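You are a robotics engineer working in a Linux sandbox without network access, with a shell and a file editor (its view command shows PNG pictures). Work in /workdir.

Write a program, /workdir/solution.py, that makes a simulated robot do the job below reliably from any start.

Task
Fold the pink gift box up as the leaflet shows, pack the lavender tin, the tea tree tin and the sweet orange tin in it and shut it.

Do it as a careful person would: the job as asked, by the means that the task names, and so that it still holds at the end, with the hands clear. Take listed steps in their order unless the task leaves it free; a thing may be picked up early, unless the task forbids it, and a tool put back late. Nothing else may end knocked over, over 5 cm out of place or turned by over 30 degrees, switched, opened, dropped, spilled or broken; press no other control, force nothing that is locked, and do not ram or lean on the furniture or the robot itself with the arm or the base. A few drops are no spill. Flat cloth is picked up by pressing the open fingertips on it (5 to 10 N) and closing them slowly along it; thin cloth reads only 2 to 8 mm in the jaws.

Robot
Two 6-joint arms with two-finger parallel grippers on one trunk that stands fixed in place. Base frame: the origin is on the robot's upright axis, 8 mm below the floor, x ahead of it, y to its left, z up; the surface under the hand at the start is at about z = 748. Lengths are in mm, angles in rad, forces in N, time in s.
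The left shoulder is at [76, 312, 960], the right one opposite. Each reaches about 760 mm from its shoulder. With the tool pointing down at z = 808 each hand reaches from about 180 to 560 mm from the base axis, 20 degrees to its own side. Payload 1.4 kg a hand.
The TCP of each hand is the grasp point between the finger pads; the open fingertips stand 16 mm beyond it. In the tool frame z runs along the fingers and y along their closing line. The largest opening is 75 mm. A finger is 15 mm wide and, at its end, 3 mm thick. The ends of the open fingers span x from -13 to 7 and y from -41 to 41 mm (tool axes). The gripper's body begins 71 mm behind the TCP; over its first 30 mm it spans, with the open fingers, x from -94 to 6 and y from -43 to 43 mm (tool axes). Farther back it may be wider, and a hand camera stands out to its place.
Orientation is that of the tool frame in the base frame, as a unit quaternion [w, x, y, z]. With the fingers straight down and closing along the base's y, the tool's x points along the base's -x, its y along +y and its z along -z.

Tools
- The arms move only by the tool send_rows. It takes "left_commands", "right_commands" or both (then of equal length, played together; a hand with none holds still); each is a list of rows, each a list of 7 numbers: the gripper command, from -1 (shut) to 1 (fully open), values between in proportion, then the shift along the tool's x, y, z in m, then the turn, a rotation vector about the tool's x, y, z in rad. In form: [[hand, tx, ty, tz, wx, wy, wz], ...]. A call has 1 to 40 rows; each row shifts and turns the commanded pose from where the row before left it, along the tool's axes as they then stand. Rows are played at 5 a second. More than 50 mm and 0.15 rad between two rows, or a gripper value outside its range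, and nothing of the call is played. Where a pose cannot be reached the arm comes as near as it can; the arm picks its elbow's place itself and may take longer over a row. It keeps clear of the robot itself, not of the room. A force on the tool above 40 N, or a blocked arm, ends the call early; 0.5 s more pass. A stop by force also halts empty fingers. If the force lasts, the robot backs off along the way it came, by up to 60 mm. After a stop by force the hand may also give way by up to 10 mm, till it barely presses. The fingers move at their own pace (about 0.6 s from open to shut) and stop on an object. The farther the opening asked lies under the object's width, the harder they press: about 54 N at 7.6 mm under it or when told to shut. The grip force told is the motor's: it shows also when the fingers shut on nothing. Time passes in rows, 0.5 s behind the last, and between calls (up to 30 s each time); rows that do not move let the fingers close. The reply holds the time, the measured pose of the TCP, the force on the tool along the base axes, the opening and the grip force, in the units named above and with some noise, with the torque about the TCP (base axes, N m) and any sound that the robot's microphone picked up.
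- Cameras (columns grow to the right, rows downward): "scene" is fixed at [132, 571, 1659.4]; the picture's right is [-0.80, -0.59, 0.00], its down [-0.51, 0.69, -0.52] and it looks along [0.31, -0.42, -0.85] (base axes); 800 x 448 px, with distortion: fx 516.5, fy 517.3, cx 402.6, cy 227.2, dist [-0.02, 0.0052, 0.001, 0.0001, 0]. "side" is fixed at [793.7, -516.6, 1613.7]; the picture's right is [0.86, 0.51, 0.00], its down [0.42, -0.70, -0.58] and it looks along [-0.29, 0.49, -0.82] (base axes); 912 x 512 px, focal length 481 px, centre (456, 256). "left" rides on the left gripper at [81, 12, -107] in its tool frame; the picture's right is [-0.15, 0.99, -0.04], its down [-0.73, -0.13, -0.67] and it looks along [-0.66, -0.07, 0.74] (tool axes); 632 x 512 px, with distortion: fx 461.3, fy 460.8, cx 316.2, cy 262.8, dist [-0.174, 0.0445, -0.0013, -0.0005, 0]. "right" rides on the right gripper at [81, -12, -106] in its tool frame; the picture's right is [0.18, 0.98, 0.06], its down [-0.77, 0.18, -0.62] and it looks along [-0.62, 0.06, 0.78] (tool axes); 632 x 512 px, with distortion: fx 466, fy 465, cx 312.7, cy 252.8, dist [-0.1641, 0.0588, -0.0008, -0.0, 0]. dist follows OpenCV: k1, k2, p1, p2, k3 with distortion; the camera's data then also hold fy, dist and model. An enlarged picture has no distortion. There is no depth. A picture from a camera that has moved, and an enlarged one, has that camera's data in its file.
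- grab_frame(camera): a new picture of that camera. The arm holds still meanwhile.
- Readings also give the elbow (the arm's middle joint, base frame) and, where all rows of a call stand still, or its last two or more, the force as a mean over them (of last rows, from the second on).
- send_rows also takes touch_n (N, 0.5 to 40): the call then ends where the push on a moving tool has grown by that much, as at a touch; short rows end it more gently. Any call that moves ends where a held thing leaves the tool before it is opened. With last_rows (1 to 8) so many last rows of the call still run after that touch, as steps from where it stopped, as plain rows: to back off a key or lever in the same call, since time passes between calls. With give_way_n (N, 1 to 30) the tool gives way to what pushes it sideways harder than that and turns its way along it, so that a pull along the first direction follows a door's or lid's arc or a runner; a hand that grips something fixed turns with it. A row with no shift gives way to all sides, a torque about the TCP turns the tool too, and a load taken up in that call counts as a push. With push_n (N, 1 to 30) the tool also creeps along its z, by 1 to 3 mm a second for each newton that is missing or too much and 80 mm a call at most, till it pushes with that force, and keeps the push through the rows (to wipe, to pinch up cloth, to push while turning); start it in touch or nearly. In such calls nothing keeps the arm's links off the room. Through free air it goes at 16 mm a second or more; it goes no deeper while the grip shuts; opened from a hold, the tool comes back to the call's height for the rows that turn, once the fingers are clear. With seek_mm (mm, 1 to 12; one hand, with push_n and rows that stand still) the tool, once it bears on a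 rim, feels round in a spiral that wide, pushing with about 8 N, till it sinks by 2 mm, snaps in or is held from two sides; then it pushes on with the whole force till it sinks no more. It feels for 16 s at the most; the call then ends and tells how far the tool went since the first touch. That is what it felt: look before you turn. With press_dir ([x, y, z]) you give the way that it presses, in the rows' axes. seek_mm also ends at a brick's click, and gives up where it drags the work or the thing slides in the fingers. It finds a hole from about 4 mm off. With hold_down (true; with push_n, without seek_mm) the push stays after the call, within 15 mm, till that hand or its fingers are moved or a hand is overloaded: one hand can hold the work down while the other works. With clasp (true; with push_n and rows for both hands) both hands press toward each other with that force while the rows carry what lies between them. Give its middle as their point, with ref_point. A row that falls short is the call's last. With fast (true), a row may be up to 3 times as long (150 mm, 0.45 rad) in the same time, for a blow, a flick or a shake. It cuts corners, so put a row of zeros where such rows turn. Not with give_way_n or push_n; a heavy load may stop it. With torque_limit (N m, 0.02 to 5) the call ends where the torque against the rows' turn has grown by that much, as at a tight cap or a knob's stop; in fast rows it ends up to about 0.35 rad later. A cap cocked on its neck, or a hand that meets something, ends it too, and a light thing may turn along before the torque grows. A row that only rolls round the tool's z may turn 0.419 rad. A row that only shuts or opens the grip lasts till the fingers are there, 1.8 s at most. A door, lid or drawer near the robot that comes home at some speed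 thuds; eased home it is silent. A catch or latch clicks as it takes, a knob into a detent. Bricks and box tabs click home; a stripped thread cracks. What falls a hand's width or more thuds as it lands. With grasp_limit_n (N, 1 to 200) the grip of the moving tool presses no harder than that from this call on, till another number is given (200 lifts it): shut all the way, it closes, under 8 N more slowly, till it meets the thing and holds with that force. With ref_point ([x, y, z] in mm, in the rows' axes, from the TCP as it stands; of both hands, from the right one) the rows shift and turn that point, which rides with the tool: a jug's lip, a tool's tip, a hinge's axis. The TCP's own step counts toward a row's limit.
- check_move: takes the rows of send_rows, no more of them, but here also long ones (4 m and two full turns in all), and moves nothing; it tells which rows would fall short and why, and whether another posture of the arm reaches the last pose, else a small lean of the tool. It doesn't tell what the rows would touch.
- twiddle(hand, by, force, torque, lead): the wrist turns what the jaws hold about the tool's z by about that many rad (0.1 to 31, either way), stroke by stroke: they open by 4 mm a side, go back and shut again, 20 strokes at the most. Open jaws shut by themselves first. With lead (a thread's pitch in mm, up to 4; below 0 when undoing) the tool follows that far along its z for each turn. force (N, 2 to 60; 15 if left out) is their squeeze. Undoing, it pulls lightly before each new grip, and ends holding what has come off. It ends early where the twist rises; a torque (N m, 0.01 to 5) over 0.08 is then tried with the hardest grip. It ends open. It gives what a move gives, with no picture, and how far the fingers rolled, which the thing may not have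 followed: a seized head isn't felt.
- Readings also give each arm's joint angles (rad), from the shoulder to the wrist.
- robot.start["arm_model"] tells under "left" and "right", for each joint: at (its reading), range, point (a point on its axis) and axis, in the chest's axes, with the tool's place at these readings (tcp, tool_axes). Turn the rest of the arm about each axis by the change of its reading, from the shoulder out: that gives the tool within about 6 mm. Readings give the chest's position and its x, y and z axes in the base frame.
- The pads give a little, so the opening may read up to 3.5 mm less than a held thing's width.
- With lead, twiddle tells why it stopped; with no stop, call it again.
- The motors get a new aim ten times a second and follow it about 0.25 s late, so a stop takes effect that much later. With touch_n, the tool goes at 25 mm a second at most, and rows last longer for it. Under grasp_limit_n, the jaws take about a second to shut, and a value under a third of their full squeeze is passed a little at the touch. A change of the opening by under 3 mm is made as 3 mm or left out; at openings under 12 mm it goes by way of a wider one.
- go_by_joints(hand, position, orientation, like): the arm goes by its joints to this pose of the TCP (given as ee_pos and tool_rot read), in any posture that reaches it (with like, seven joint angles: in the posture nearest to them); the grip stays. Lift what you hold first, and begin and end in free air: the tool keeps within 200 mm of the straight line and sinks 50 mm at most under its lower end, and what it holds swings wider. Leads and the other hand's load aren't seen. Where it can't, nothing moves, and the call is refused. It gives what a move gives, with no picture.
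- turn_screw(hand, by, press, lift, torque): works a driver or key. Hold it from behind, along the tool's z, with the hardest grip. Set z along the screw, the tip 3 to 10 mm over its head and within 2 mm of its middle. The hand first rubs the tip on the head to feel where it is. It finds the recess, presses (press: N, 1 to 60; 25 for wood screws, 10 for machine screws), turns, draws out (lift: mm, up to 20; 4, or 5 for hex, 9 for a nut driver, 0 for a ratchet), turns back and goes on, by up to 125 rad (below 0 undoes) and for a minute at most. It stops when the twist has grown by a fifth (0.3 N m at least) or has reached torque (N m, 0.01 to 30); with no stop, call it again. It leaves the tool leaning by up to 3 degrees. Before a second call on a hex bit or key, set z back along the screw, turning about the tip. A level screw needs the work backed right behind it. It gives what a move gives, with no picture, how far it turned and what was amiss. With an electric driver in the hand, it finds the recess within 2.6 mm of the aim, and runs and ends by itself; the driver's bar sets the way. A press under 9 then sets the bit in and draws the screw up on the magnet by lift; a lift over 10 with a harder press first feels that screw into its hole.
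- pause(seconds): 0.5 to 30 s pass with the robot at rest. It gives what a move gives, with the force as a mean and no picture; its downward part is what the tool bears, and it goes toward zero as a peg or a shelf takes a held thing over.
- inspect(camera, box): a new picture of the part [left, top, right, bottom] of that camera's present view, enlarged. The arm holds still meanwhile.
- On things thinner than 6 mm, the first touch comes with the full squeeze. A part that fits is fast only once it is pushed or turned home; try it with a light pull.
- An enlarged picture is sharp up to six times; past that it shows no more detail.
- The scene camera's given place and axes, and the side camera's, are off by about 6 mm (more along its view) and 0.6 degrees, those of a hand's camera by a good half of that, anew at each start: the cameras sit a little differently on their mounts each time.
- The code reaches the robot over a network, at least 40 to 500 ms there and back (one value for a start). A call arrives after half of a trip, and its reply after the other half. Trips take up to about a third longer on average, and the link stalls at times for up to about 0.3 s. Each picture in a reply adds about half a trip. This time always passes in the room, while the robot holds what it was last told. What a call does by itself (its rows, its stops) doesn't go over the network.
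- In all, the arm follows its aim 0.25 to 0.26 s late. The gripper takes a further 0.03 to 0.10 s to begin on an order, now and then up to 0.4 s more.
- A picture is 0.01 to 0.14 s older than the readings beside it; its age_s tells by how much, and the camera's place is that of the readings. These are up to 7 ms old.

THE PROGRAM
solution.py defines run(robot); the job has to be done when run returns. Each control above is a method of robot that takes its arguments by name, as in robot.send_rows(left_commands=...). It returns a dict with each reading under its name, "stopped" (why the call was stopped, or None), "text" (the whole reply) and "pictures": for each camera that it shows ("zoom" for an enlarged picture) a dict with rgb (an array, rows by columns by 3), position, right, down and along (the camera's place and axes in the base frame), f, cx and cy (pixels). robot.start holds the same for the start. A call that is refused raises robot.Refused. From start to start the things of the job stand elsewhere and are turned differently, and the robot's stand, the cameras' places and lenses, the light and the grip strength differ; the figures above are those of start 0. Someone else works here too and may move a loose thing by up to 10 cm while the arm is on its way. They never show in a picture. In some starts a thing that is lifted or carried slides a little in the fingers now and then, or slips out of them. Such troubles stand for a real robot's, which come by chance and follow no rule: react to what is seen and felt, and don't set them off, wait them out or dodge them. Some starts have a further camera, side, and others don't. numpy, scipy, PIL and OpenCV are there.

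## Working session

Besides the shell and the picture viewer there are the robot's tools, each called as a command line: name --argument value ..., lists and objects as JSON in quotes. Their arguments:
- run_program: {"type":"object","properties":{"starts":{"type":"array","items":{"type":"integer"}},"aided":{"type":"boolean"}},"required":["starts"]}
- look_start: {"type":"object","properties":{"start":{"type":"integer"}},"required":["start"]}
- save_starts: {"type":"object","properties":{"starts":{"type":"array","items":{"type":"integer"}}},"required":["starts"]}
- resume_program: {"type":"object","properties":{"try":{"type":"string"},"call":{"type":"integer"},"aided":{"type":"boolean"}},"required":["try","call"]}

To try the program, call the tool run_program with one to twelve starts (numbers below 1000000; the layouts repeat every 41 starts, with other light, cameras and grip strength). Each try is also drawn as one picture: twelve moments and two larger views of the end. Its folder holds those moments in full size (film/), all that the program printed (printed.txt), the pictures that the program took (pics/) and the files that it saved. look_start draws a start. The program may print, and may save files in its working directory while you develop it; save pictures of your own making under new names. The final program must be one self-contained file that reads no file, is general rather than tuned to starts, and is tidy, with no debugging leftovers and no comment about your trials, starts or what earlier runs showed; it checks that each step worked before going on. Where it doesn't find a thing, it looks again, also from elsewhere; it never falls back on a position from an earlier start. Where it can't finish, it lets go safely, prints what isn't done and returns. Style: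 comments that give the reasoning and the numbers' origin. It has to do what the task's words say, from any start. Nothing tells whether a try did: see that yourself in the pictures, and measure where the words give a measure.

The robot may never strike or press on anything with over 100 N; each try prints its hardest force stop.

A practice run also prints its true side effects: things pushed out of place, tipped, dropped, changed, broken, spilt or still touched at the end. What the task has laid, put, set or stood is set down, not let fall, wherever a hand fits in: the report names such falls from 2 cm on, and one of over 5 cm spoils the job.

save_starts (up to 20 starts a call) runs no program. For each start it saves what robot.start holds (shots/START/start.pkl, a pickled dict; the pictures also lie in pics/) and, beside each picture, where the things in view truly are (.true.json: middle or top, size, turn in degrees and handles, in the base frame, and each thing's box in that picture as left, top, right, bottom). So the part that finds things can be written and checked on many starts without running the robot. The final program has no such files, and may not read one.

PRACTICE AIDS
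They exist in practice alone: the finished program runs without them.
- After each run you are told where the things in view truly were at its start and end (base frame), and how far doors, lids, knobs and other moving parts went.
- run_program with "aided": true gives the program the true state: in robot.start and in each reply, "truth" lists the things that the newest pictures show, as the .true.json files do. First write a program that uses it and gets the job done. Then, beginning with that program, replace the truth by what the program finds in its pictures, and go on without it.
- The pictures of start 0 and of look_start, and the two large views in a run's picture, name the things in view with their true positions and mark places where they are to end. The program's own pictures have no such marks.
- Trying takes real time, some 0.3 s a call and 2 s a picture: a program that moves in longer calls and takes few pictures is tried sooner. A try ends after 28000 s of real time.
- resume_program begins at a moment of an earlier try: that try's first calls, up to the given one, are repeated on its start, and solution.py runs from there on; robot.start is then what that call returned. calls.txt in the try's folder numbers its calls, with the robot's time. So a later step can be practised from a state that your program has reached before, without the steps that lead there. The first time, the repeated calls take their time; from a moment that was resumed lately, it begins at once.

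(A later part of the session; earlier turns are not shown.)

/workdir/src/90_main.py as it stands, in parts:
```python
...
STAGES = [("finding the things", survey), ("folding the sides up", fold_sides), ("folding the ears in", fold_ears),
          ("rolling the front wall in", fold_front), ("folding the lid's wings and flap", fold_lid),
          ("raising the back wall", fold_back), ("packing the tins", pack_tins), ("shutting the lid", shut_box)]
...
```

View /workdir/pics/w.png

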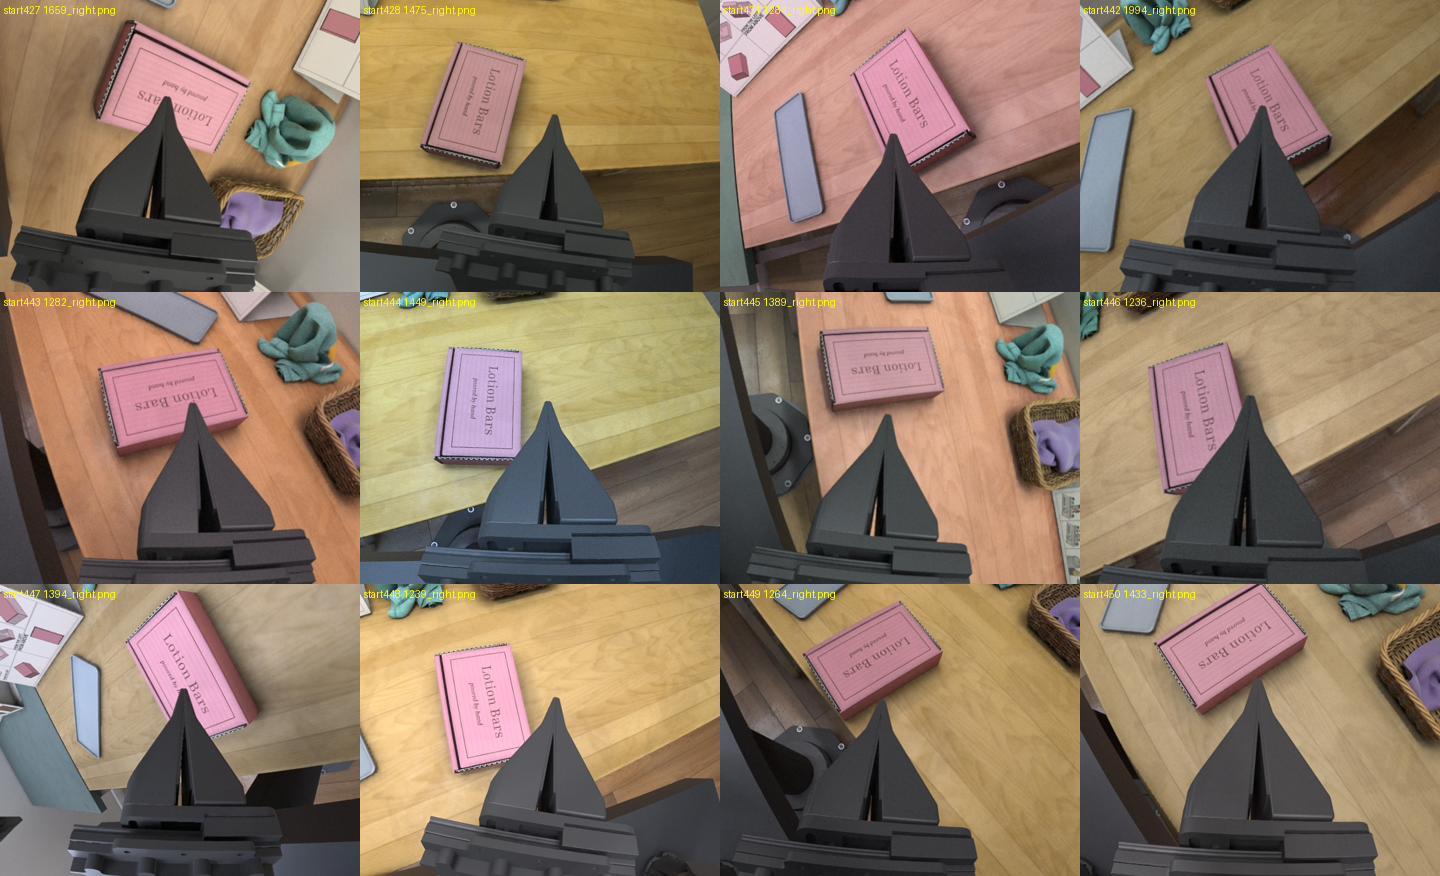

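```bash
cd /workdir && cat src/35_edges.py; cat dev/off.py; cat dev/mk.sh; cat dev/det.sh
```

```text
# ---------------------------------------------------------------------------
# Matching the model's edges to pictures
# ---------------------------------------------------------------------------

class Sketch:
    """Where pink should end in a view of the box.

    It ends at the box's silhouette, and on both sides of a cut edge, which is black and white.
    Each edge point therefore comes twice: with pink to its one side, and to its other.
    """

    def __init__(self, view, x):
        self.pose, (origin, turn) = view.pose(x), view.belief.box_pose(x)
        R, t = map(np.array, zip(*panel_poses(view.belief.angles(x)).values()))
        self.R, self.t = turn @ R, t @ turn.T + origin
        R = self.R[EDGE_OWNERS]
        self.points = np.einsum("nij,nj->ni", R, EDGE_POINTS) + self.t[EDGE_OWNERS]
        normals, faces = np.einsum("nij,nj->ni", R, EDGE_NORMALS), R[:, :, 2]
        rays, along = self.points - self.pose[0], np.cross(normals, faces)
        self.aside = unit(np.cross(rays, along))
        # Half the width of a cut face that is turned to the camera; below 0, that of pink card.
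        self.strip = -SKIN * np.where(
            EDGE_CUT, np.abs(np.sum(faces * self.aside, 1)) * np.sign(np.sum(rays * normals, 1)), 0.6)
        inward = np.r_[self.aside, -self.aside]
        ends = np.r_[self.points, self.points] + np.tile(self.strip, 2)[:, None] * inward
        self.lines = view.pixels(ends + [0 * ends, -inward, np.r_[along, along]], self.pose)

    def depth(self, points):
        """How far behind each point its ray meets the card; infinite if it does not."""
        rays = points - self.pose[0]
        start, way = (self.pose[0] - self.t)[:, None] @ self.R, unit(rays) @ self.R
        length = -start[..., 2] / (way[..., 2] + 1e-12)
        hit = panel_at(start + length[..., None] * way) == np.arange(len(NAMES))[:, None]
        return np.where(hit, length, np.inf).min(0) - np.linalg.norm(rays, axis=1)

    def seen(self, names):
        """Which of these panels' edges no card hides."""
        far, near = np.isfinite([[self.depth(self.points + step * side * self.aside) for side in (1, -1)]
                                 for step in (3.8, 0.8)])
        return (far & (~(far | near)[::-1] | (self.strip > 0.7)) & (self.depth(self.points) > -0.5)
                & np.isin(NAMES, names)[EDGE_OWNERS]).ravel()


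def normals_of(pixels, outside, along):
    """Unit steps across edges in a picture, from inside to outside."""
    across = unit(along - pixels) @ [[0, 1], [-1, 0]]
    return across * np.where(np.sum(across * (outside - pixels), 1) < 0, -1, 1)[:, None]


def best_match(A, offsets, finest, tries, rng):
    """Pick for each edge point one of its candidate offsets so that all agree with A @ z.

    z has a unit normal prior. The search anneals from several draws of that prior and returns
    the chosen offsets with their weights (near 1: agrees, near 0: hidden or mismatched).
    """
    U, S, _ = np.linalg.svd(A, full_matrices=False)
    A = (U * S)[:, S > 0.3]
    rows, best = np.arange(len(A)), None
    reach = np.linalg.norm(A, axis=1)
    for attempt in range(tries):
        z = rng.normal(size=A.shape[1]) * (attempt > 0)
        for share in np.r_[np.geomspace(0.8, 0.02, 11), 0, 0]:
            scale = finest + share * reach
            chosen = offsets[rows, np.abs(offsets - (A @ z)[:, None]).argmin(1)]
            weight = 1 / (1 + ((chosen - A @ z) / (2 * scale)) ** 2) ** 2
            weighted = A * (weight / scale ** 2)[:, None]
            z = np.linalg.solve(weighted.T @ A + np.eye(len(z)), weighted.T @ chosen)
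        score = weight.sum() - z @ z / 2
        if best is None or score > best[0]:
            best = score, chosen, weight
    return best[1:]


def align(view, index, outline, contrast, noise, least):
    """Update the belief so that a model's edges lie on the picture's.

    outline(x) gives the edges' pixels at the state x, the pixels of points a little outside
    them, of points a little along them, and which of them can be seen. contrast(grid)
    scores the places on a line across each edge. Returns each edge point's agreement; with
    less than `least` of it in all, the belief stays as it was.
    """
    belief = view.belief
    index = index[np.diag(belief.P)[index] > 1e-12]
    values, vectors = np.linalg.eigh(belief.P[np.ix_(index, index)])
    root = vectors * np.sqrt(np.maximum(values, 0))
    rng = np.random.default_rng(0)
    before, x = (belief.x, belief.P), belief.x
    for stage in range(3):
        pixels, outside, along, seen = outline(x)
        across = normals_of(pixels, outside, along)
        seen = seen() & view.inside(pixels, -30 if stage == 0 else 3)
        agreement = np.zeros(len(pixels))
        if seen.sum() < least:
            break
        J = belief.jacobian(lambda x: np.sum(outline(x)[0] * across, 1)[seen], x, index)
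        reach = int(min(70, 5 + 3 * np.linalg.norm(J @ root, axis=1).max()) if stage == 0 else 12 / stage)
        steps = np.arange(-reach - 4, reach + 4.1, 0.5)
        grid = pixels[seen, None] + across[seen, None] * steps[:, None]
        score = contrast(grid) * view.inside(grid)
        left, middle, right = score[:, :-2], score[:, 1:-1], score[:, 2:]
        peak = (middle > left) & (middle >= right) & (middle > 1)
        place = steps[1:-1] + 0.25 * (right - left) / np.maximum(2 * middle - left - right, 1e-6)
        strongest = np.argsort(-middle * peak, axis=1)[:, :4]
        offsets = np.take_along_axis(np.where(peak, place, 1e3), strongest, 1)
        belief.x, belief.P = before
        chosen, agreement[seen] = best_match(J @ root, offsets + (J @ (x - belief.x)[index])[:, None],
                                             0.4 + 0.3 * noise, 12 if stage == 0 else 1, rng)
        belief.update(index, J, chosen, noise / np.sqrt(agreement[seen] + 1e-12))
        x = belief.x
    view.matched = pixels[seen], agreement[seen]  # DEV
    if agreement.sum() < least:
        belief.x, belief.P = before
        agreement[:] = 0
    return agreement


def fall(image, grid):
    """How much the image drops from inside to outside at each place of the grid's rows."""
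    profile = cv2.GaussianBlur(sample(image, grid), (13, 1), 2.2)
    drop = np.zeros_like(profile)
    drop[:, 3:-3] = profile[:, :-6] - profile[:, 6:]
    return drop


def fit_fingers(view, opening):
    """Correct a hand camera's place by where the black fingers show in its picture."""
    points, along = [], []
    for a, b, count in zip(FINGER_OUTLINE, FINGER_OUTLINE[1:], (6, 8, 3, 5, 8)):
        points += list(a + np.linspace(0, 1, count + 4)[2:-2, None] * (b - a))
        along += [unit(b - a)] * count
    points = np.array(points) + [0, opening / 2, 0]
    points, along = np.r_[points, points * [1, -1, 1]], np.r_[along, np.multiply(along, [-1, 1, -1])]

    def outline(x):
        pixels, ahead = view.pixels(np.array([points, points + along]), view.mount(x))
        return pixels, pixels + (ahead - pixels) @ [[0, 1], [-1, 0]], ahead, lambda: True

    dark = -view.smooth.max(2)
    return align(view, view.belief.at[view.camera, "camera"], outline,
                 lambda grid: fall(dark, grid) / 25, 1.2, 0.6 * len(points)).any()


def fit_box(view, names=NAMES):
    """Correct the belief by these panels' edges; returns how many edge points agree."""
    belief = view.belief

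    def outline(x):
        sketch = Sketch(view, x)
        return *sketch.lines, lambda: sketch.seen(names) & view.shows(sketch.lines[0], -30)

    noise = 1.0 if max(belief.angles().values()) < 0.1 else 3.0    # px; folded edges are less true
    belief.reset(belief.at["shake"], 0, [0.4] * 3 + [0.0012] * 3)
    agreement = align(view, np.r_[view.index, belief.at["box"], belief.at["creases"]], outline,
                      lambda grid: fall(view.pink, grid) / 0.06 * view.shows(grid), noise, 25)
    belief.reset(belief.at["shake"], 0, 0)
    return agreement.sum()


def edges_found(view, x, names=NAMES):
    """For each edge point that the view should show at the state x, whether it does: 0 to 1."""
    sketch = Sketch(view, x)
    lines = sketch.lines[:, sketch.seen(names) & view.shows(sketch.lines[0])]
    if not lines.size:
        return np.zeros(0)
    pink = sample(view.pink, lines[0, :, None] + normals_of(*lines)[:, None] * np.arange(-3, 4)[:, None])
    return np.clip((pink[:, :3] - pink[:, 4:]).max(1) / 0.08 - 0.5, 0, 1)


def evidence(views, x, names=NAMES):
    """Edges that show speak for the state x, and those that are missing against it."""
    return sum(np.sum(edges_found(view, x, names) - 0.35) for view in views)


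LOOSE = rad(4.5)
FOUND = 0.6             # the box is where it is believed to be if this share of its edges shows


def fit_folds(views):
    """Correct the belief where some creases are too uncertain for their edges to be simply matched.

    Those are searched one by one, from the floor outward. Returns the share of edges found.
    """
    belief = views[0].belief
    expected, spread = belief.angles(), belief.spreads()
    loose = [name for name in CREASES if spread[name] > LOOSE]

    def firm(skipped):
        return [name for name in NAMES if not any(name in carried(other) for other in skipped)]

    for view in views:
        fit_box(view, firm(loose))
    x, sure = belief.x.copy(), {}
    for turn, name in enumerate(loose * 2):
        angles = expected[name] + np.arange(-3 * spread[name], 3 * spread[name], rad(2))
        angles = angles[(angles < rad(172)) & (angles > rad(-80 if "ear" in name else -4))]
        scores = -((angles - expected[name]) / spread[name]) ** 2 / 2
        for number, x[belief.crease(name)] in enumerate(angles):
            scores[number] += evidence(views, x, firm(loose[turn + 1:]))
        best = x[belief.crease(name)] = angles[scores.argmax()]
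        sure[name] = np.abs(angles[scores > scores.max() - 4] - best).max() < rad(12)
    for name in loose:
        belief.reset(belief.crease(name), x[belief.crease(name)], rad(4) if sure[name] else spread[name])
    names = firm([name for name in loose if not sure[name]])
    for view in views if loose else ():
        fit_box(view, names)
    found = np.concatenate([edges_found(view, belief.x, names) for view in views])
    return found.sum() / (len(found) + 10)


def likeness(view):
    """How well the belief explains a view: nearly all its edges should show, and all its card be pink."""
    pixels = view.pixels(view.belief.card())
    pink = sample(cv2.dilate(view.pink, np.ones((5, 5))), pixels[None])[0, view.shows(pixels)]
    stray = np.sum(pink < np.median(pink) - 0.15) if len(pink) else 0
    return np.sum(edges_found(view, view.belief.x) - 0.75) - stray


def misplaced(views):
    """The panels that are well in view but do not show where they are believed to be."""
    found = {name: np.concatenate([edges_found(view, view.belief.x, [name]) for view in views]) for name in CREASES}
    return [name for name in CREASES if len(found[name]) > 40 and found[name].mean() < 0.4]


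def recognise(views):
    """Fit each outcome that the last step may have had and keep the best, if that shows well enough."""
    belief, fits = views[0].belief, []
    before = belief.snapshot()
    for number, outcome in enumerate(belief.outcomes or [{}]):
        belief.assume(outcome)
        if fit_folds(views) > FOUND:
            fits.append((sum(map(likeness, views)) + 10 * (number == 0), belief.snapshot()))
        belief.restore(before)
    if fits:
        D("evidence", [round(fit[0]) for fit in fits])  # DEV
        belief.restore(max(fits, key=lambda fit: fit[0])[1])
        belief.outcomes = []
    return bool(fits)
import sys,glob; sys.path.insert(0,'/workdir/dev')
import util,pickle,time
from PIL import Image
exec(''.join(open(f).read() for f in sorted(glob.glob('/workdir/src/*.py'))))
np.set_printoptions(precision=2,suppress=True,linewidth=200)
class Fake:
    Refused=Exception
    def __init__(s,n): s.start=util.start(n)
def offrig(n,box=True):
    rig=Rig(Fake(n))
    if box:
        t=util.truth(n)['pink gift box']; rig.belief.reset(rig.belief.at['box'],np.r_[t['centre'],rad(t['yaw'])],[.4,.4,.4,.006])
    return rig
def cprig(path):
    st=pickle.load(open(path,'rb')); f=Fake(0); f.start=st['start']; rig=Rig(f)
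    vars(rig.belief).update(st['belief']); vars(rig).update(st['rig']); rig.truth=st['truth']
    if st.get('clutter'):
        c=rig.belief.clutter=Clutter.__new__(Clutter); vars(c).update(st['clutter']); c.belief=rig.belief
    for h,a in rig.arms.items(): vars(a).update(st['arms'][h])
    return rig
def iterviews(run,lo=0,hi=99999):
    p=f'/workdir/runs/{run}/'; start=pickle.load(open(p+'start.pkl','rb')); f=open(p+'views.pkl','rb')
    while True:
        try: d=pickle.load(f)
        except EOFError: break
        if d['n']>hi: break
        if lo<=d['n']:
            for k in('rgb','hidden'): d['view'][k]=cv2.imdecode(d['view'][k],-1)
            b=Belief(start); b.x,b.P=d['x'].copy(),d['P'].copy(); v=View.__new__(View); vars(v).update(d['view']); v.belief=b
            v.smooth=cv2.GaussianBlur(v.rgb.astype(np.float32),(0,0),0.8); v.d=d; v.pink=pinkness(v.smooth); yield v
def loadviews(run,lo=0,hi=99999): return list(iterviews(run,lo,hi))
def truesync(v):
    b=v.belief; b.reset(b.at['box'][[0,1,3]],v.d['tbox'][[0,1,3]],[.4,.4,.003])
    for k in CREASES:
        if k in v.d['truth']: b.reset(b.crease(k),rad(v.d['truth'][k]['now']),0)
def P(*a): pass
D=P
def drawm(view):
    I=view.rgb.copy()
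    for u,w in zip(*getattr(view,'matched',([],[]))): cv2.circle(I,(int(round(u[0])),int(round(u[1]))),1,(0,255,0) if w>.4 else (0,0,255),-1)
    return I
def sheet(ims,c=3,w=520,out='/workdir/pics/w.png'):
    ims=[Image.fromarray(i) for i in ims]; ims=[i.resize((w,int(w*i.height/i.width)),Image.LANCZOS) for i in ims]; h=max(i.height for i in ims)
    W=Image.new('RGB',(c*w,h*((len(ims)+c-1)//c)))
    for k,i in enumerate(ims): W.paste(i,(k%c*w,k//c*h))
    W.save(out)
def remask(v):
    if v.q is None: return v
    black=np.zeros(v.hidden.shape,np.uint8)
    for side in (1,-1):
        outline = np.r_[FINGER_OUTLINE + v.d['opening'][v.camera] / 2 * Y, [[7, 0, -60], [7, 0, -110], [7, 65, -110]]]
        cv2.fillPoly(black, [np.int32(v.pixels(outline * [1, side, 1], v.mount(v.belief.x)))], 1)
    v.geo=black; v.hidden=v.hidden|cv2.dilate(cv2.erode(black,np.ones((9,9))),np.ones((19,19))); return v
def drawall(v):
    I=v.rgb.copy(); sk=Sketch(v,v.belief.x); m=sk.seen(NAMES)&v.shows(sk.lines[0]); f=edges_found(v,v.belief.x)
    for u,w in zip(sk.lines[0][m],f): cv2.circle(I,(int(round(u[0])),int(round(u[1]))),1,(0,255,0) if w>.4 else (0,0,255),-1)
    return I
#!/bin/bash
# dev/mk.sh EXPERIMENT [RUN CALL]: builds solution.py = src + devtools + experiment
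cd /workdir; (cat src/*.py dev/devtools.py; sed "s/RUN/$2/; s/CALL/$3/" dev/$1.py) > solution.py; python3 -m py_compile solution.py
#!/bin/bash
# dev/det.sh RUNDIR from to [exclude-regex]
awk -v a=$2 -v b=$3 '$1+0>0{on=($1+0>=a && $1+0<=b)} on' /workdir/runs/$1/detail.txt | grep -Ev "${4:-CHECK}" | sed 's/F 0.0,0.0,0.0 //; s/F 0.0,0.0,/Fz /' | cut -c1-170
```

```bash
cd /workdir && wc -l runs/102_start442/calls.txt; tail -n 330 runs/102_start442/calls.txt | cut -c1-110 | grep -v send_rows | head -150; ls runs/102_start442/pics | grep png | tail -130 | tr '\n' ' '
```

```text
1928 runs/102_start442/calls.txt
1599 2763.8 s check_move
1601 2766.0 s check_move
1603 2771.4 s check_move
1605 2776.6 s grab_frame
1606 2777.0 s inspect
1607 2777.8 s check_move
1609 2782.8 s grab_frame
1610 2783.3 s check_move
1612 2785.3 s check_move
1614 2787.1 s check_move
1616 2795.2 s pause
1617 2795.5 s check_move
1619 2797.0 s check_move
1621 2799.4 s check_move
1623 2804.6 s grab_frame
1624 2805.1 s check_move
1626 2812.7 s check_move
1628 2818.1 s grab_frame
1629 2818.6 s inspect
1630 2822.2 s check_move
1632 2825.1 s grab_frame
1633 2825.7 s check_move
1635 2829.3 s grab_frame
1636 2829.7 s inspect
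1637 2831.2 s check_move
1639 2838.8 s grab_frame
1640 2839.3 s check_move
1642 2841.3 s check_move
1644 2843.1 s check_move
1646 2851.3 s pause
1647 2851.5 s check_move
1649 2853.1 s check_move
1651 2855.4 s check_move
1653 2860.7 s grab_frame
1654 2861.2 s check_move
1656 2869.0 s check_move
1658 2874.4 s grab_frame
1659 2874.8 s inspect
1660 2878.5 s check_move
1662 2881.6 s grab_frame
1663 2882.1 s check_move
1665 2885.7 s grab_frame
1666 2886.2 s inspect
1667 2888.2 s check_move
1669 2895.8 s check_move
1671 2897.2 s check_move
1673 2902.2 s grab_frame
1674 2902.7 s check_move
1676 2904.9 s check_move
1678 2906.9 s check_move
1680 2908.0 s check_move
1682 2909.6 s check_move
1684 2913.0 s grab_frame
1685 2913.5 s check_move
1687 2915.1 s check_move
1689 2916.7 s check_move
1691 2918.3 s check_move
1693 2920.6 s check_move
1695 2925.7 s check_move
1697 2930.7 s grab_frame
1698 2931.1 s inspect
1699 2931.9 s check_move
1701 2936.9 s grab_frame
1702 2937.4 s check_move
1704 2939.4 s check_move
1706 2941.2 s check_move
1708 2949.3 s pause
1709 2949.6 s check_move
1711 2951.2 s check_move
1713 2953.5 s check_move
1715 2958.7 s grab_frame
1716 2959.2 s check_move
1718 2967.0 s check_move
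1720 2972.4 s grab_frame
1721 2972.8 s inspect
1722 2976.2 s check_move
1724 2979.2 s grab_frame
1725 2979.7 s check_move
1727 2983.4 s grab_frame
1728 2983.8 s inspect
1729 2985.2 s check_move
1731 2986.7 s check_move
1733 2988.4 s check_move
1735 2991.2 s grab_frame
1736 2991.6 s inspect
1737 2992.8 s check_move
1739 3000.4 s check_move
1741 3002.4 s check_move
1743 3007.4 s grab_frame
1744 3007.9 s check_move
1746 3009.9 s check_move
1748 3011.8 s check_move
1750 3013.1 s check_move
1752 3014.7 s check_move
1754 3018.1 s grab_frame
1755 3018.6 s check_move
1757 3020.2 s check_move
1759 3021.8 s check_move
1761 3023.4 s check_move
1763 3025.6 s check_move
1765 3030.7 s check_move
1767 3035.7 s grab_frame
1768 3036.1 s inspect
1769 3036.9 s check_move
1771 3041.9 s grab_frame
1772 3042.4 s check_move
1774 3044.4 s check_move
1776 3046.2 s check_move
1778 3054.3 s pause
1779 3054.5 s check_move
1781 3056.1 s check_move
1783 3058.5 s check_move
1785 3063.7 s grab_frame
1786 3064.2 s check_move
1788 3071.8 s check_move
1790 3077.2 s grab_frame
1791 3077.6 s inspect
1792 3080.9 s check_move
1794 3084.0 s grab_frame
1795 3084.5 s check_move
1797 3088.1 s grab_frame
1798 3088.5 s inspect
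1799 3089.9 s check_move
1801 3097.5 s grab_frame
1802 3098.0 s check_move
1804 3100.0 s check_move
1806 3101.8 s check_move
1808 3109.9 s pause
1809 3110.2 s check_move
1811 3111.8 s check_move
1813 3114.0 s check_move
1815 3119.4 s grab_frame
1816 3119.9 s check_move
1818 3127.5 s check_move
1820 3132.9 s grab_frame
1821 3133.3 s inspect
1822 3136.7 s check_move
1824 3139.7 s grab_frame
1825 3140.2 s check_move
1827 3144.0 s grab_frame
1828 3144.4 s inspect
1829 3145.9 s check_move
1831 3153.3 s grab_frame
1832 3153.8 s check_move
1834 3155.8 s check_move
1836 3157.6 s check_move
1838 3165.7 s pause
1839 3165.9 s check_move
1841 3167.5 s check_move
1843 3169.8 s check_move
1816_left.png 1827_right.png 183_right.png 1840_right.png 1841_zoom.png 1844_right.png 1858_right.png 1863_right.png 1864_zoom.png 1868_right.png 1871_right.png 1872_zoom.png 1875_right.png 1889_right.png 1894_right.png 1895_zoom.png 1898_right.png 1901_right.png 1902_zoom.png 1905_right.png 1919_right.png 1924_right.png 1925_zoom.png 1928_right.png 1931_right.png 1932_zoom.png 1939_left.png 1950_right.png 1964_right.png 1965_zoom.png 1968_right.png 1982_right.png 1987_right.png 1988_zoom.png 1991_right.png 1994_right.png 1995_zoom.png 204_right.png 210_right.png 211_zoom.png 214_right.png 228_right.png 229_zoom.png 235_right.png 256_right.png 264_right.png 265_zoom.png 268_right.png 289_right.png 295_right.png 296_zoom.png 299_right.png 302_right.png 303_zoom.png 309_right.png 330_right.png 335_right.png 336_zoom.png 342_right.png 363_right.png 368_right.png 369_zoom.png 375_left.png 386_right.png 412_right.png 420_right.png 421_zoom.png 424_right.png 437_right.png 438_zoom.png 444_right.png 455_left.png 477_right.png 482_right.png 483_zoom.png 491_left.png 502_right.png 530_right.png 537_right.png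 538_zoom.png 546_left.png 557_right.png 583_right.png 588_right.png 589_zoom.png 594_right.png 615_right.png 620_right.png 621_zoom.png 624_right.png 630_right.png 631_zoom.png 634_right.png 645_left.png 727_right.png 733_right.png 734_zoom.png 741_left.png 760_right.png 766_right.png 767_zoom.png 774_right.png 794_right.png 799_right.png 800_zoom.png 804_right.png 824_right.png 829_right.png 830_zoom.png 835_right.png 856_right.png 861_right.png 862_zoom.png 867_right.png 872_right.png 873_zoom.png 879_right.png 899_right.png 904_right.png 905_zoom.png 908_right.png 929_right.png 934_right.png 935_zoom.png 940_right.png 960_right.png 966_right.png 967_zoom.png 974_left.png 985_right.png 
```

```bash
cd /workdir && ls runs/102_start442/pics | grep png | sort -n | awk -F_ '$1>1200 && $1<1560' | tr '\n' ' '; cat dev/full.py; cat dev/e35.py; cat dev/devtools.py
```

```text
1202_right.png 1203_zoom.png 1210_left.png 1231_right.png 1232_zoom.png 1235_right.png 1243_right.png 1250_left.png 1253_left.png 1258_right.png 1263_left.png 1270_left.png 1293_right.png 1294_zoom.png 1297_right.png 1303_right.png 1310_left.png 1313_left.png 1318_right.png 1321_right.png 1326_right.png 1333_left.png 1336_left.png 1341_right.png 1344_right.png 1349_right.png 1356_left.png 1359_left.png 1365_right.png 1368_right.png 1373_right.png 1380_left.png 1383_left.png 1388_right.png 1393_left.png 1404_right.png 1445_right.png 1450_right.png 1451_zoom.png 1454_right.png 1468_right.png 1473_right.png 1474_zoom.png 1477_right.png 1480_right.png 1481_zoom.png 1484_right.png 1498_right.png 1504_right.png 1505_zoom.png 1508_right.png 1511_right.png 1512_zoom.png 1519_left.png 1530_right.png 1543_right.png 1544_zoom.png 1547_right.png 
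RESUME='/workdir/runs/RUN/cp_CALL.pkl'; FIRST=7
_fb=follow_both
def follow_both(rig,*ways):
    global SPLIT
    SPLIT=99; _fb(rig,*ways); SPLIT=0


# ---- dev only ----
import pickle, time, traceback, sys
from PIL import Image
np.set_printoptions(precision=1,suppress=True,linewidth=220)
_out=open('log.txt','w'); _det=open('detail.txt','w')
def D(*a): print(*a,file=_det,flush=True)
def P(*a): print(*a,file=_out,flush=True); D(*a)
class _V:
    f=open('views.pkl','wb')
    def append(s,d):
        d['view']['rgb']=cv2.imencode('.png',d['view']['rgb'],[cv2.IMWRITE_PNG_COMPRESSION,1])[1]; d['view']['hidden']=cv2.imencode('.png',d['view']['hidden'])[1]; pickle.dump(d,s.f); s.f.flush()
TRUTH={}; VIEWS=_V(); MOVES=[]; QUIET={'swing_to','rise','park'}
SHORT={'right side':'side+','left side':'side-','right front ear':'front ear+','left front ear':'front ear-','right back ear':'back ear+','left back ear':'back ear-','front wall':'front','wall top':'top','inner wall':'inner','back wall':'back','lid':'lid','lid flap':'flap','right lid wing':'wing+','left lid wing':'wing-'}
class Spy:
    def __init__(s,robot):
        s._r=robot; s.start=robot.start; s.Refused=robot.Refused; s.n=0; s.t=0; s.fresh=set(); s.note(robot.start)
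    def note(s,r):
        if 'truth' in r: s.fresh=set()
        for t in r.get('truth',[]):
            k=SHORT.get(t['name'][14:],t['name']); TRUTH[k]=t; s.fresh.add(k)
        s.t=r.get('time_s',s.t); s.last=r
    def __getattr__(s,k):
        def f(**kw):
            s.n+=1
            try: r=getattr(s._r,k)(**kw)
            except s.Refused as e: P('   REFUSED',s.n,k,str(e)[:200]); raise
            s.note(r)
            if k not in('send_rows','go_by_joints','pause') and 'heard' in r.get('text',''): P('   !!',s.n,k,'HEARD',r['text'][r['text'].index('heard'):][:40])
            if k in('send_rows','go_by_joints','pause'):
                ex=[l for l in r['text'].split('\n') if not l.startswith(('left_','right_','chest','time','right joints','left joints','stops so far'))]
                if ex: P('   !!',s.n,' | '.join(ex)[:160])
            return r
        return f
def true_box(fresh=None):
    b=TRUTH['pink gift box']; c=np.array(b['centre'],float); yaw=rad(b['yaw'])
    ks=[k for k in CREASES if k in TRUTH and (fresh is None or k in fresh) and k in('side+','side-','front','back','lid','flap','inner','top')]
    if len(ks)>2 and not b.get('tilt'):
        ps=panel_poses(tangles()); A=np.array([np.zeros(3)]+[ps[k][0]@PANELS[k].pivot+ps[k][1] for k in ks])@[1,1j,0]; B=np.array([c]+[TRUTH[k]['pivot'] for k in ks])@[1,1j,0]
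        y=np.angle(np.sum((B-B.mean())*np.conj(A-A.mean()))); yaw+=np.clip(wrap(y-yaw),-.009,.009); m=B.mean()-A.mean()*np.exp(1j*yaw); c[:2]+=np.clip([m.real-c[0],m.imag-c[1]],-.5,.5)
    return np.r_[c,yaw]
def tangles(): return {k:rad(TRUTH[k]['now']) for k in CREASES if k in TRUTH}
def short(k): return k.replace('front ear','fe').replace('back ear','be').replace('side','s').replace('wing','w')
_last={}
def tstate(rig,full=False):
    if 'pink gift box' not in TRUTH: return ''
    b=TRUTH['pink gift box']
    now={'box':f"{[int(v) for v in b['centre']]},{b['yaw']%360:.0f},t{b.get('tilt')}",**{short(k):f"{TRUTH[k]['now']+0:.0f}".replace('-0','0') for k in CREASES if k in TRUTH}}
    out=' '.join(f'{k}={v}' for k,v in now.items() if (v!='0' if full else _last.get(k,'0')!=v)); _last.update(now); return out
def inbox(rig,p):
    o,R=rig.belief.box_pose(); return (p-o)@R
def S(rig,name): D(f'{rig.robot.n} {rig.robot.t:.0f}s ==',name,tstate(rig,True))
def fmt(v): return ','.join(f'{a:.0f}' if abs(a)>9.9 else f'{a:.1f}' for a in v)
_play=Rig.play; PEAK={}
def play(rig,moves,*args,**kw):
    f=sys._getframe(1)
    while f.f_code.co_name in('move','shove','travel'): f=f.f_back
    try: _play(rig,moves,*args,**kw)
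    finally:
        MOVES.extend((rig.robot.n,f.f_code.co_name,a.hand,a.goal,a.q,a.heading,a.force,a.command) for a in moves)
        a=list(moves)[0]; ts=tstate(rig); B=rig.belief.box_pose()[1]
        for k,v in tangles().items(): PEAK[k]=max(PEAK.get(k,-9),v)
        if ts or f.f_code.co_name not in QUIET: D(rig.robot.n,f.f_code.co_name.replace('experiment',''),a.hand[0],fmt(inbox(rig,a.pose()[0])),'err',fmt((a.pose()[0]-a.pose(a.goal)[0])@B),'F',fmt(a.force@B),f'|{np.linalg.norm(a.felt):.0f}|',*(['open',a.opening,a.squeeze] if 1<a.opening<74 else []),ts)
Rig.play=play
_view=Rig.view; KEEP=True
def view(rig,camera,box=None):
    v=_view(rig,camera,box); d=dict(vars(v)); d.pop('belief'); d.pop('smooth'); d.pop('pink')
    if KEEP: VIEWS.append(dict(view=d,n=rig.robot.n,who=sys._getframe(1).f_code.co_name,x=rig.belief.x.copy(),P=rig.belief.P.copy(),truth=dict(TRUTH),fresh=set(rig.robot.fresh),q={h:a.q for h,a in rig.arms.items()},opening={h:a.opening for h,a in rig.arms.items()},tbox=true_box(rig.robot.fresh) if 'pink gift box' in TRUTH else None))
    return v
Rig.view=view
_seen={}
def compare(rig,full=False):
    b=rig.belief; pl=b.place(); A={k:np.degrees(v) for k,v in b.angles().items()}
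    out=f'at {pl[0]:.0f},{pl[1]:.0f},{np.degrees(pl[2])%360:.0f}'; T=None
    if 'pink gift box' in TRUTH:
        tb=true_box(rig.robot.fresh); e=b.x[b.at['box']]-tb; e[3]=np.degrees(wrap(e[3])); out+=' e('+','.join(f'{v:.0f}' for v in e).replace('-0','0')+')'; T={k:np.degrees(v) for k,v in tangles().items()}
    for k in CREASES:
        t=T.get(k,0) if T else A[k]; old=_seen.get(k,(0,0))
        if full and abs(t)>1 or abs(old[0]-A[k])>2.5 or abs(old[1]-t)>2.5:
            out+=f' {short(k)}={A[k]:.0f}'+(f'/{t:.0f}' if abs(t-A[k])>1.5 else '')+(f'^{np.degrees(PEAK[k]):.0f}' if k in PEAK and np.degrees(PEAK[k])>max(t,old[1])+8 else ''); _seen[k]=A[k],t
    PEAK.clear(); return out
_observe=observe
def observe(rig):
    n=rig.robot.n
    try: _observe(rig)
    finally: P(f'  {rig.robot.n} {rig.robot.t:.0f}s obs[{rig.robot.n-n}]',compare(rig))
_perform=perform
def perform(plan):
    loc=plan.gi_frame.f_locals; rig=loc['rig']; name=plan.__name__; args=[(fmt(np.r_[v[:2],np.degrees(v[2])]) if k=='goal' else f'{np.degrees(v):.0f}' if k=='angle' else short(str(v))) for k,v in loc.items() if k!='rig']
    def spy():
        sc=next(plan); loc=plan.gi_frame.f_locals; P(rig.robot.n,name.upper(),*args,f'score {sc:.0f}'); yield sc
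        next(plan,None)
    _perform(spy())
_glance=glance
def glance(rig,arm):
    p=inbox(rig,arm.pose()[0]); _glance(rig,arm); D(rig.robot.n,'glance',arm.hand[0],fmt(inbox(rig,arm.pose()[0])-p))
def checkpoint(rig,name):
    r=rig.robot; rig.take(r.pause(seconds=.5)); b=rig.belief
    state=dict(belief={k:v for k,v in vars(b).items() if k not in('chains','clutter')},clutter=b.clutter and {k:v for k,v in vars(b.clutter).items() if k!='belief'},arms={h:{k:v for k,v in vars(a).items() if k not in('belief','chain')} for h,a in rig.arms.items()},start=START,truth=TRUTH,n=r.n,rig={k:v for k,v in vars(rig).items() if k not in('robot','belief','arms','left','right')})
    pickle.dump(state,open(f'cp_{name}.pkl','wb')); D('CHECKPOINT',name,r.n); open('cps.txt','a').write(f'{name} {r.n}\n')
def restore(rig,st):
    vars(rig.belief).update(st['belief']); vars(rig).update(st['rig'])
    if not hasattr(rig,'clicked'): rig.clicked=False
    if st.get('clutter'):
        c=rig.belief.clutter=Clutter.__new__(Clutter); vars(c).update(st['clutter']); c.belief=rig.belief
    for h,a in rig.arms.items(): vars(a).update(st['arms'][h])
_attempt=attempt; CPS=True
def attempt(rig,step,*details,**kw):
    if CPS: checkpoint(rig,f'{rig.robot.n+1}')
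    _attempt(rig,step,*details,**kw)
def snap(rig,name,cam='side',at=(0,0,20),w=170):
    v=View(rig.belief,cam,PICS[cam]); o,R=rig.belief.box_pose(); c=o+R@np.array(at,float); u=v.pixels(c); w=w*v.focal[0]/np.linalg.norm(c-v.position)
    r=rig.robot.inspect(camera=cam,box=[int(u[0]-w),int(u[1]-w*.56),int(u[0]+w),int(u[1]+w*.56)])
    Image.fromarray(r['pictures']['zoom']['rgb']).save(f's{rig.robot.n:04d}_{name}.png')
def tinerr(rig):
    return ' '.join(f"{k[:3]} {fmt(v)}"+(f" e({fmt(v-np.array(TRUTH[k].get('top',TRUTH[k].get('centre'))))})" if k in TRUTH else '') for k,v in rig.belief.tins.items())
RESUME=None; FIRST=0; LAST=99
def experiment(rig):
    def logged(stage):
        def f(rig):
            t=time.time(); stage(rig); P(f'## {rig.robot.n} {rig.robot.t:.0f}s {stage.__name__} done ({time.time()-t:.0f}s real)',*([compare(rig),tinerr(rig)] if stage in(survey,pack_tins) else []))
        return f
    P('UNDONE',work(rig,[(n,logged(s)) for n,s in STAGES[FIRST:LAST]]))
def run(robot):
    global PICS,START
    spy=Spy(robot)
    if RESUME:
        st=pickle.load(open(RESUME,'rb')); spy.start=st['start']; TRUTH.update({**st['truth'],**TRUTH}); spy.n=st['n']
    START=spy.start; PICS=START['pictures']; rig=Rig(spy)
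    if RESUME: restore(rig,st); compare(rig)
    try: experiment(rig)
    except Exception as e:
        P('EXC',repr(e)[:300],[f'{f.name}:{f.lineno}' for f in traceback.extract_tb(e.__traceback__)][2:]); D(traceback.format_exc())
    P('END',rig.robot.n,compare(rig,True)); pickle.dump(START,open('start.pkl','wb')); pickle.dump(MOVES,open('moves.pkl','wb'))
SPLIT=0
_follow=follow
def follow(rig,way,**kw):
    if not SPLIT: return _follow(rig,way,**kw)
    for i in range(0,len(way.tips),SPLIT): _follow(rig,way[i:i+SPLIT],**kw)
_follow_both=follow_both
def follow_both(rig,*ways):
    if not SPLIT: return _follow_both(rig,*ways)
    for i in range(0,len(ways[0].tips),SPLIT):
        _follow_both(rig,*[w[i:i+SPLIT] for w in ways]); B=rig.belief.box_pose()[1]
        for w in ways[1:]: a=w.arm; D('    ',a.hand[0],fmt(inbox(rig,a.pose()[0])),'err',fmt((a.pose()[0]-a.pose(a.goal)[0])@B),'F',fmt(a.force@B))
```

```bash
cd /workdir && python3 - <<'E'
from PIL import Image, ImageDraw
ns="1404_right 1445_right 1450_right 1451_zoom 1454_right 1468_right 1473_right 1474_zoom 1477_right 1480_right 1530_right 1543_right".split()
W=Image.new('RGB',(4*400,3*324))
for k,n in enumerate(ns):
    i=Image.open(f'runs/102_start442/pics/{n}.png').convert('RGB'); i.thumbnail((400,324)); ImageDraw.Draw(i).text((3,3),n,fill='yellow'); W.paste(i,(k%4*400,k//4*324))
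W.save('pics/w.png')
E
```

```text
(no output)
```

View /workdir/pics/w.png

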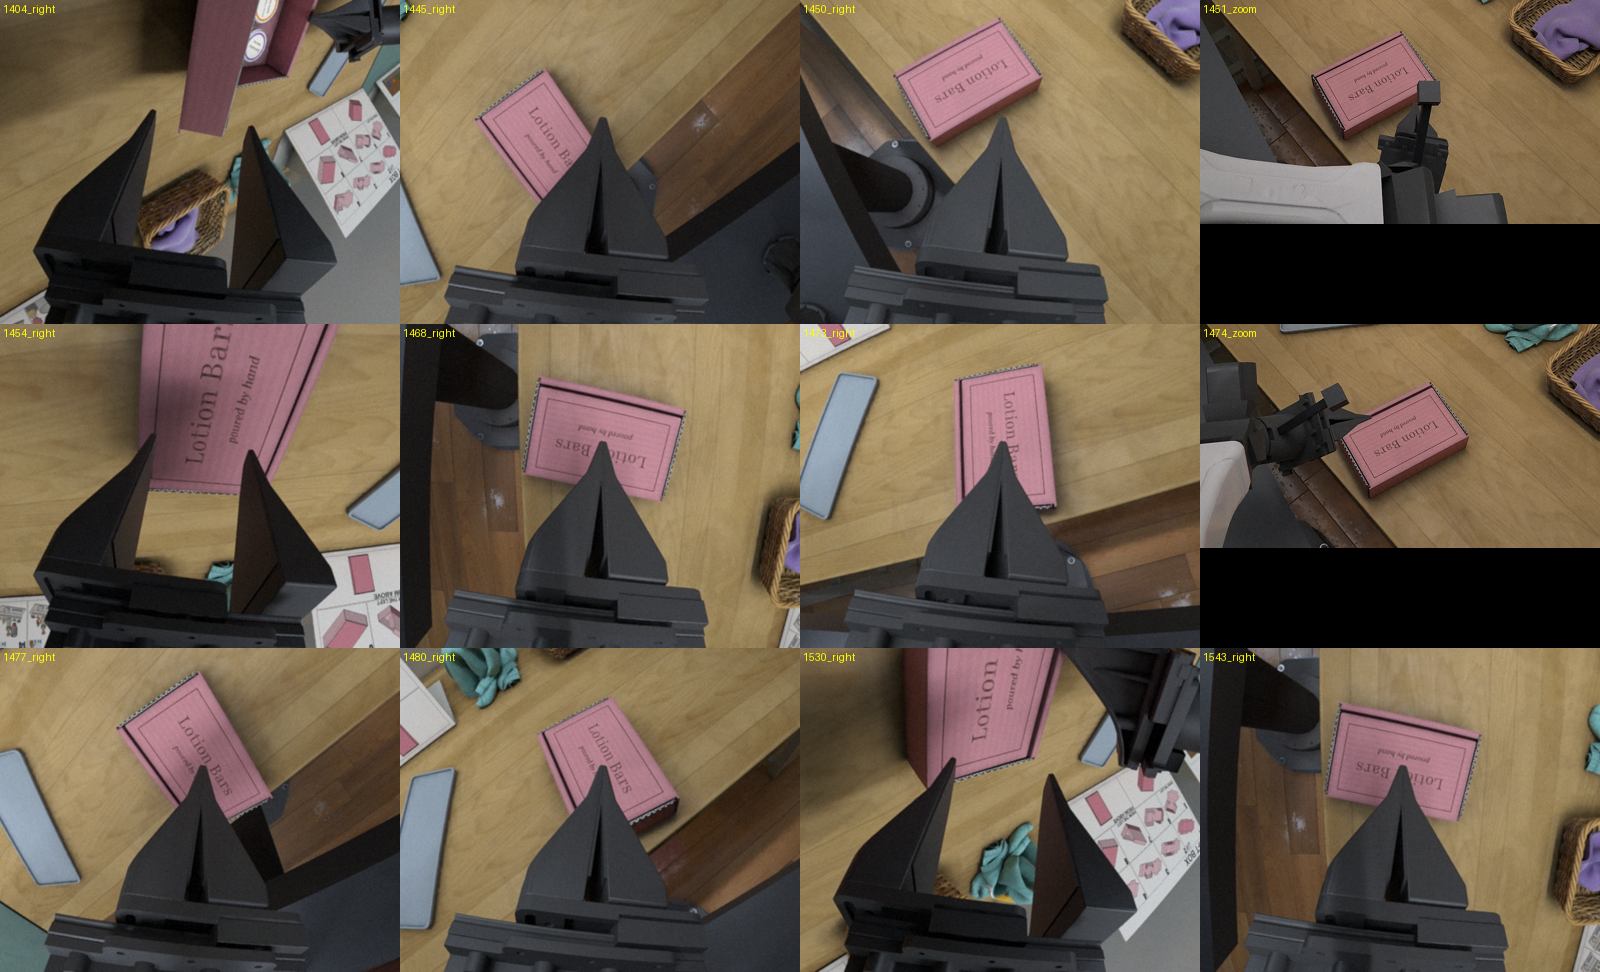

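```bash
cd /workdir && cat > dev/e40.py <<'E'
CPS=False
_sb=shut_box
def shut_box(rig):
    global CPS
    CPS=True; _sb(rig)
STAGES[-1]=("shutting the lid",shut_box)
E
dev/mk.sh e40; for d in runs/09[5-9]_* runs/100_*; do echo -n "$d: "; grep -A1 -E "CLOSE_LID|PRESS_LID" $d/log.txt 2>/dev/null | grep obs | sed -E 's/.*(e\([^)]*\)).*(back=[0-9/^]*).* (lid=[0-9/^]*).*/\1 \2 \3/' | cut -c1-100 | tr '\n' '|'; echo; done
```

```text
runs/095_start10: e(9,2,-6,0) back=88 lid=84/92|  1263 2028s obs[10] at 360,-74,177 e(9,0,-6,0) front=85/89|  1284 2064s obs[4] at 361,-74,177 e(10,0,-6,0) lid=90/94|
runs/095_start11: e(-8,1,-2,0) back=87 lid=82/92|e(-7,-3,-2,0) back=92/88 lid=90/94|
runs/095_start15: e(-4,0,-4,0) back=87 lid=91/93|
runs/095_start16: e(-4,-3,-4,0) back=87 lid=90/92|
runs/095_start17: 
runs/095_start41: 
runs/095_start46: e(-3,0,-2,0) back=87 lid=74/92|  1279 1845s obs[4] at 394,-137,178 e(-3,-3,-2,0) lid=86/93|
runs/095_start53: 
runs/095_start59: e(-4,0,-2,0) back=87 lid=91|
runs/095_start6: 
runs/095_start7: 
runs/095_start8: e(7,-3,-3,0) back=87 lid=91/93|
runs/096_start7: 
runs/097_start7: 
runs/098_start10: 
runs/098_start17: 
runs/098_start19: e(2,-1,-3,0) back=87 lid=90/93|
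runs/098_start2: e(2,-5,-6,0) back=57/52^91 lid=48/52^88|e(385,177,-6,72) back=19/52^87 lid=52/55^92|
runs/098_start3: e(-5,3,-5,0) back=88 lid=90/92|
runs/098_start4: e(4,-7,-4,0) back=88 lid=90/92|
runs/098_start41: e(-4,-1,-4,0) back=87 lid=93|
runs/098_start42: e(-7,-1,-2,0) back=87 lid=96/93|
runs/098_start48: e(-4,-1,-3,0) back=86 lid=92|
runs/098_start53: e(8,-1,-3,0) back=56/51^91 lid=43/47^87|e(13,-97,-3,-180) back=61/52^91 lid=86/52^88|
runs/098_start6: e(-2,-4,-3,0) back=91/87 lid=86/92|
runs/098_start9: 
runs/099_start10: e(10,4,-6,0) back=85/87 lid=94|
runs/099_start14: e(2,2,-4,0) back=87 lid=90|
runs/099_start17: e(-3,-2,-3,0) back=87 lid=89|
runs/099_start18: e(-7,0,-3,0) back=87 lid=90|
runs/099_start2: 
runs/099_start49: e(6,-3,-3,0) back=87 lid=91|
runs/099_start5: e(-3,0,-2,0) back=87 lid=96/91|
runs/099_start52: e(-3,0,-3,0) back=88 lid=88/91|
runs/099_start53: e(9,3,-4,0) back=87 lid=91/93|
runs/099_start54: e(-4,-1,-3,0) back=89 lid=86/90|  1322 2276s obs[16] at 384,-75,178 e(-5,-3,-3,0) front=85/89 lid=90/93|
runs/099_start7: 
runs/099_start9: e(1,-1,-4,0) back=88 lid=90/93|
runs/100_start14: e(2,3,-4,0) back=87 lid=90|
runs/100_start17: e(-3,-2,-3,0) back=87 lid=89/91|
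runs/100_start18: 
runs/100_start2: e(3,-1,-4,0) back=89/87 lid=86/90|  1308 1994s obs[9] at 387,-76,178 e(3,-2,-4,0) front=86/89 lid=90/93 flap=88|
runs/100_start41: e(-4,0,-4,0) back=87 lid=89/93|
runs/100_start44: e(-1,3,-6,0) back=89/87 lid=90|
runs/100_start45: e(1,-4,-4,0) back=87 lid=94/91|
runs/100_start47: e(0,-2,-2,0) back=90/87 lid=87/90|
runs/100_start53: e(8,3,-4,0) back=86 lid=96/91|
runs/100_start56: e(-4,1,-3,0) back=87 lid=90/92|
runs/100_start60: e(0,4,-4,0) back=83/87 lid=98/92|
runs/100_start7: e(-2,-1,-5,0) back=87 lid=90|
```

run_program --starts '[442]' --aided true

```text
start 442: the program ran to its end; ended at 2536 s after 1467 calls; force stops 0; side effects: none; picture: runs/103_start442/film.png
truly, at the start (base frame, mm): pink gift box middle [489.0, -137.0, 735.0], turned -173.0 degrees; lavender tin middle [535.0, 169.0, 747.0], turned -45.0 degrees; pink gift box inside top [489.0, -138.0, 737.0], turned -173.0 degrees; tea tree tin middle [370.0, 260.0, 747.0], turned 139.0 degrees; sweet orange tin middle [443.0, 233.0, 747.0], turned -138.0 degrees; tin tray middle [458.0, 230.0, 739.0], turned 66.0 degrees; pink gift box right front ear middle [359.0, -64.0, 735.0], turned to -0.0 degrees (shut 90.0, open 0.0); pink gift box right side middle [369.0, -151.0, 735.0], turned to 0.0 degrees (shut 90.0, open 0.0); pink gift box inner wall middle [472.0, 3.0, 735.0], turned to -0.0 degrees (shut 90.0, open 0.0); pink gift box wall top middle [476.0, -24.0, 735.0], turned to -0.0 degrees (shut 90.0, open 0.0); pink gift box right back ear middle [379.0, -235.0, 735.0], turned to 0.0 degrees (shut 90.0, open 0.0); pink gift box front wall middle [479.0, -51.0, 735.0], turned to -0.0 degrees (shut 90.0, open 0.0); pink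 gift box back wall middle [499.0, -222.0, 735.0], turned to -0.0 degrees (shut 90.0, open 0.0); pink gift box left front ear middle [598.0, -36.0, 735.0], turned to -0.0 degrees (shut 90.0, open 0.0); pink gift box right lid wing middle [400.0, -317.0, 735.0], turned to 0.0 degrees (shut 90.0, open 0.0); pink gift box lid middle [508.0, -302.0, 735.0], turned to -0.0 degrees (shut 90.0, open 0.0)
truly, at the end (base frame, mm): pink gift box middle [391.0, -107.0, 735.0], turned 178.0 degrees; lavender tin middle [448.0, -113.0, 745.0], turned -114.0 degrees; pink gift box inside top [391.0, -108.0, 737.0], turned 178.0 degrees; tea tree tin middle [336.0, -108.0, 745.0], turned 150.0 degrees; sweet orange tin middle [391.0, -110.0, 745.0], turned -14.0 degrees; pink gift box right back ear middle [320.0, -163.0, 759.0], turned to 89.4 degrees (shut 90.0, open 0.0); pink gift box back wall middle [389.0, -169.0, 759.0], turned to 87.3 degrees (shut 90.0, open 0.0); tin tray middle [458.0, 230.0, 739.0], turned 66.0 degrees; pink gift box lid middle [391.0, -114.0, 784.0], turned to 92.3 degrees (shut 90.0, open 0.0); pink gift box left back ear middle [459.0, -168.0, 759.0], turned to 89.4 degrees (shut 90.0, open 0.0); pink gift box right lid wing middle [299.0, -108.0, 766.0], turned to 89.0 degrees (shut 90.0, open 0.0); pink gift box right side middle [295.0, -103.0, 759.0], turned to 89.8 degrees (shut 90.0, open 0.0); pink gift box left lid wing middle [483.0, -114.0, 766.0], turned to 90.0 degrees (shut 90.0, open 0.0); pink gift box left side middle [488.0, -110.0, 759.0], turned to 90.1 degrees (shut 90.0, open 0.0); pink gift box wall top middle [393.0, -48.0, 783.0], turned to 87.3 degrees (shut 90.0, open 0.0); pink gift box lid flap middle [393.0, -57.0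, 764.0], turned to 87.3 degrees (shut 90.0, open 0.0)
truly, parts that move: pink gift box right front ear turns from 90 (shut) to 0 (open) degrees: -0 at the start, -38.4 to 137.9 on the way, 89.6 at the end; pink gift box right side turns from 90 (shut) to 0 (open) degrees: 0 at the start, 0 to 151.3 on the way, 89.8 at the end; pink gift box inner wall turns from 90 (shut) to 0 (open) degrees: -0 at the start, -0 to 109.6 on the way, 91.8 at the end; pink gift box wall top turns from 90 (shut) to 0 (open) degrees: -0 at the start, -0.1 to 97.6 on the way, 87.3 at the end; pink gift box right back ear turns from 90 (shut) to 0 (open) degrees: 0 at the start, -38.8 to 147.8 on the way, 89.4 at the end; pink gift box front wall turns from 90 (shut) to 0 (open) degrees: -0 at the start, -2.8 to 90.7 on the way, 89.4 at the end; pink gift box back wall turns from 90 (shut) to 0 (open) degrees: -0 at the start, -1.2 to 90.6 on the way, 87.3 at the end; pink gift box left front ear turns from 90 (shut) to 0 (open) degrees: -0 at the start, -59.5 to 147.3 on the way, 89.6 at the end
```

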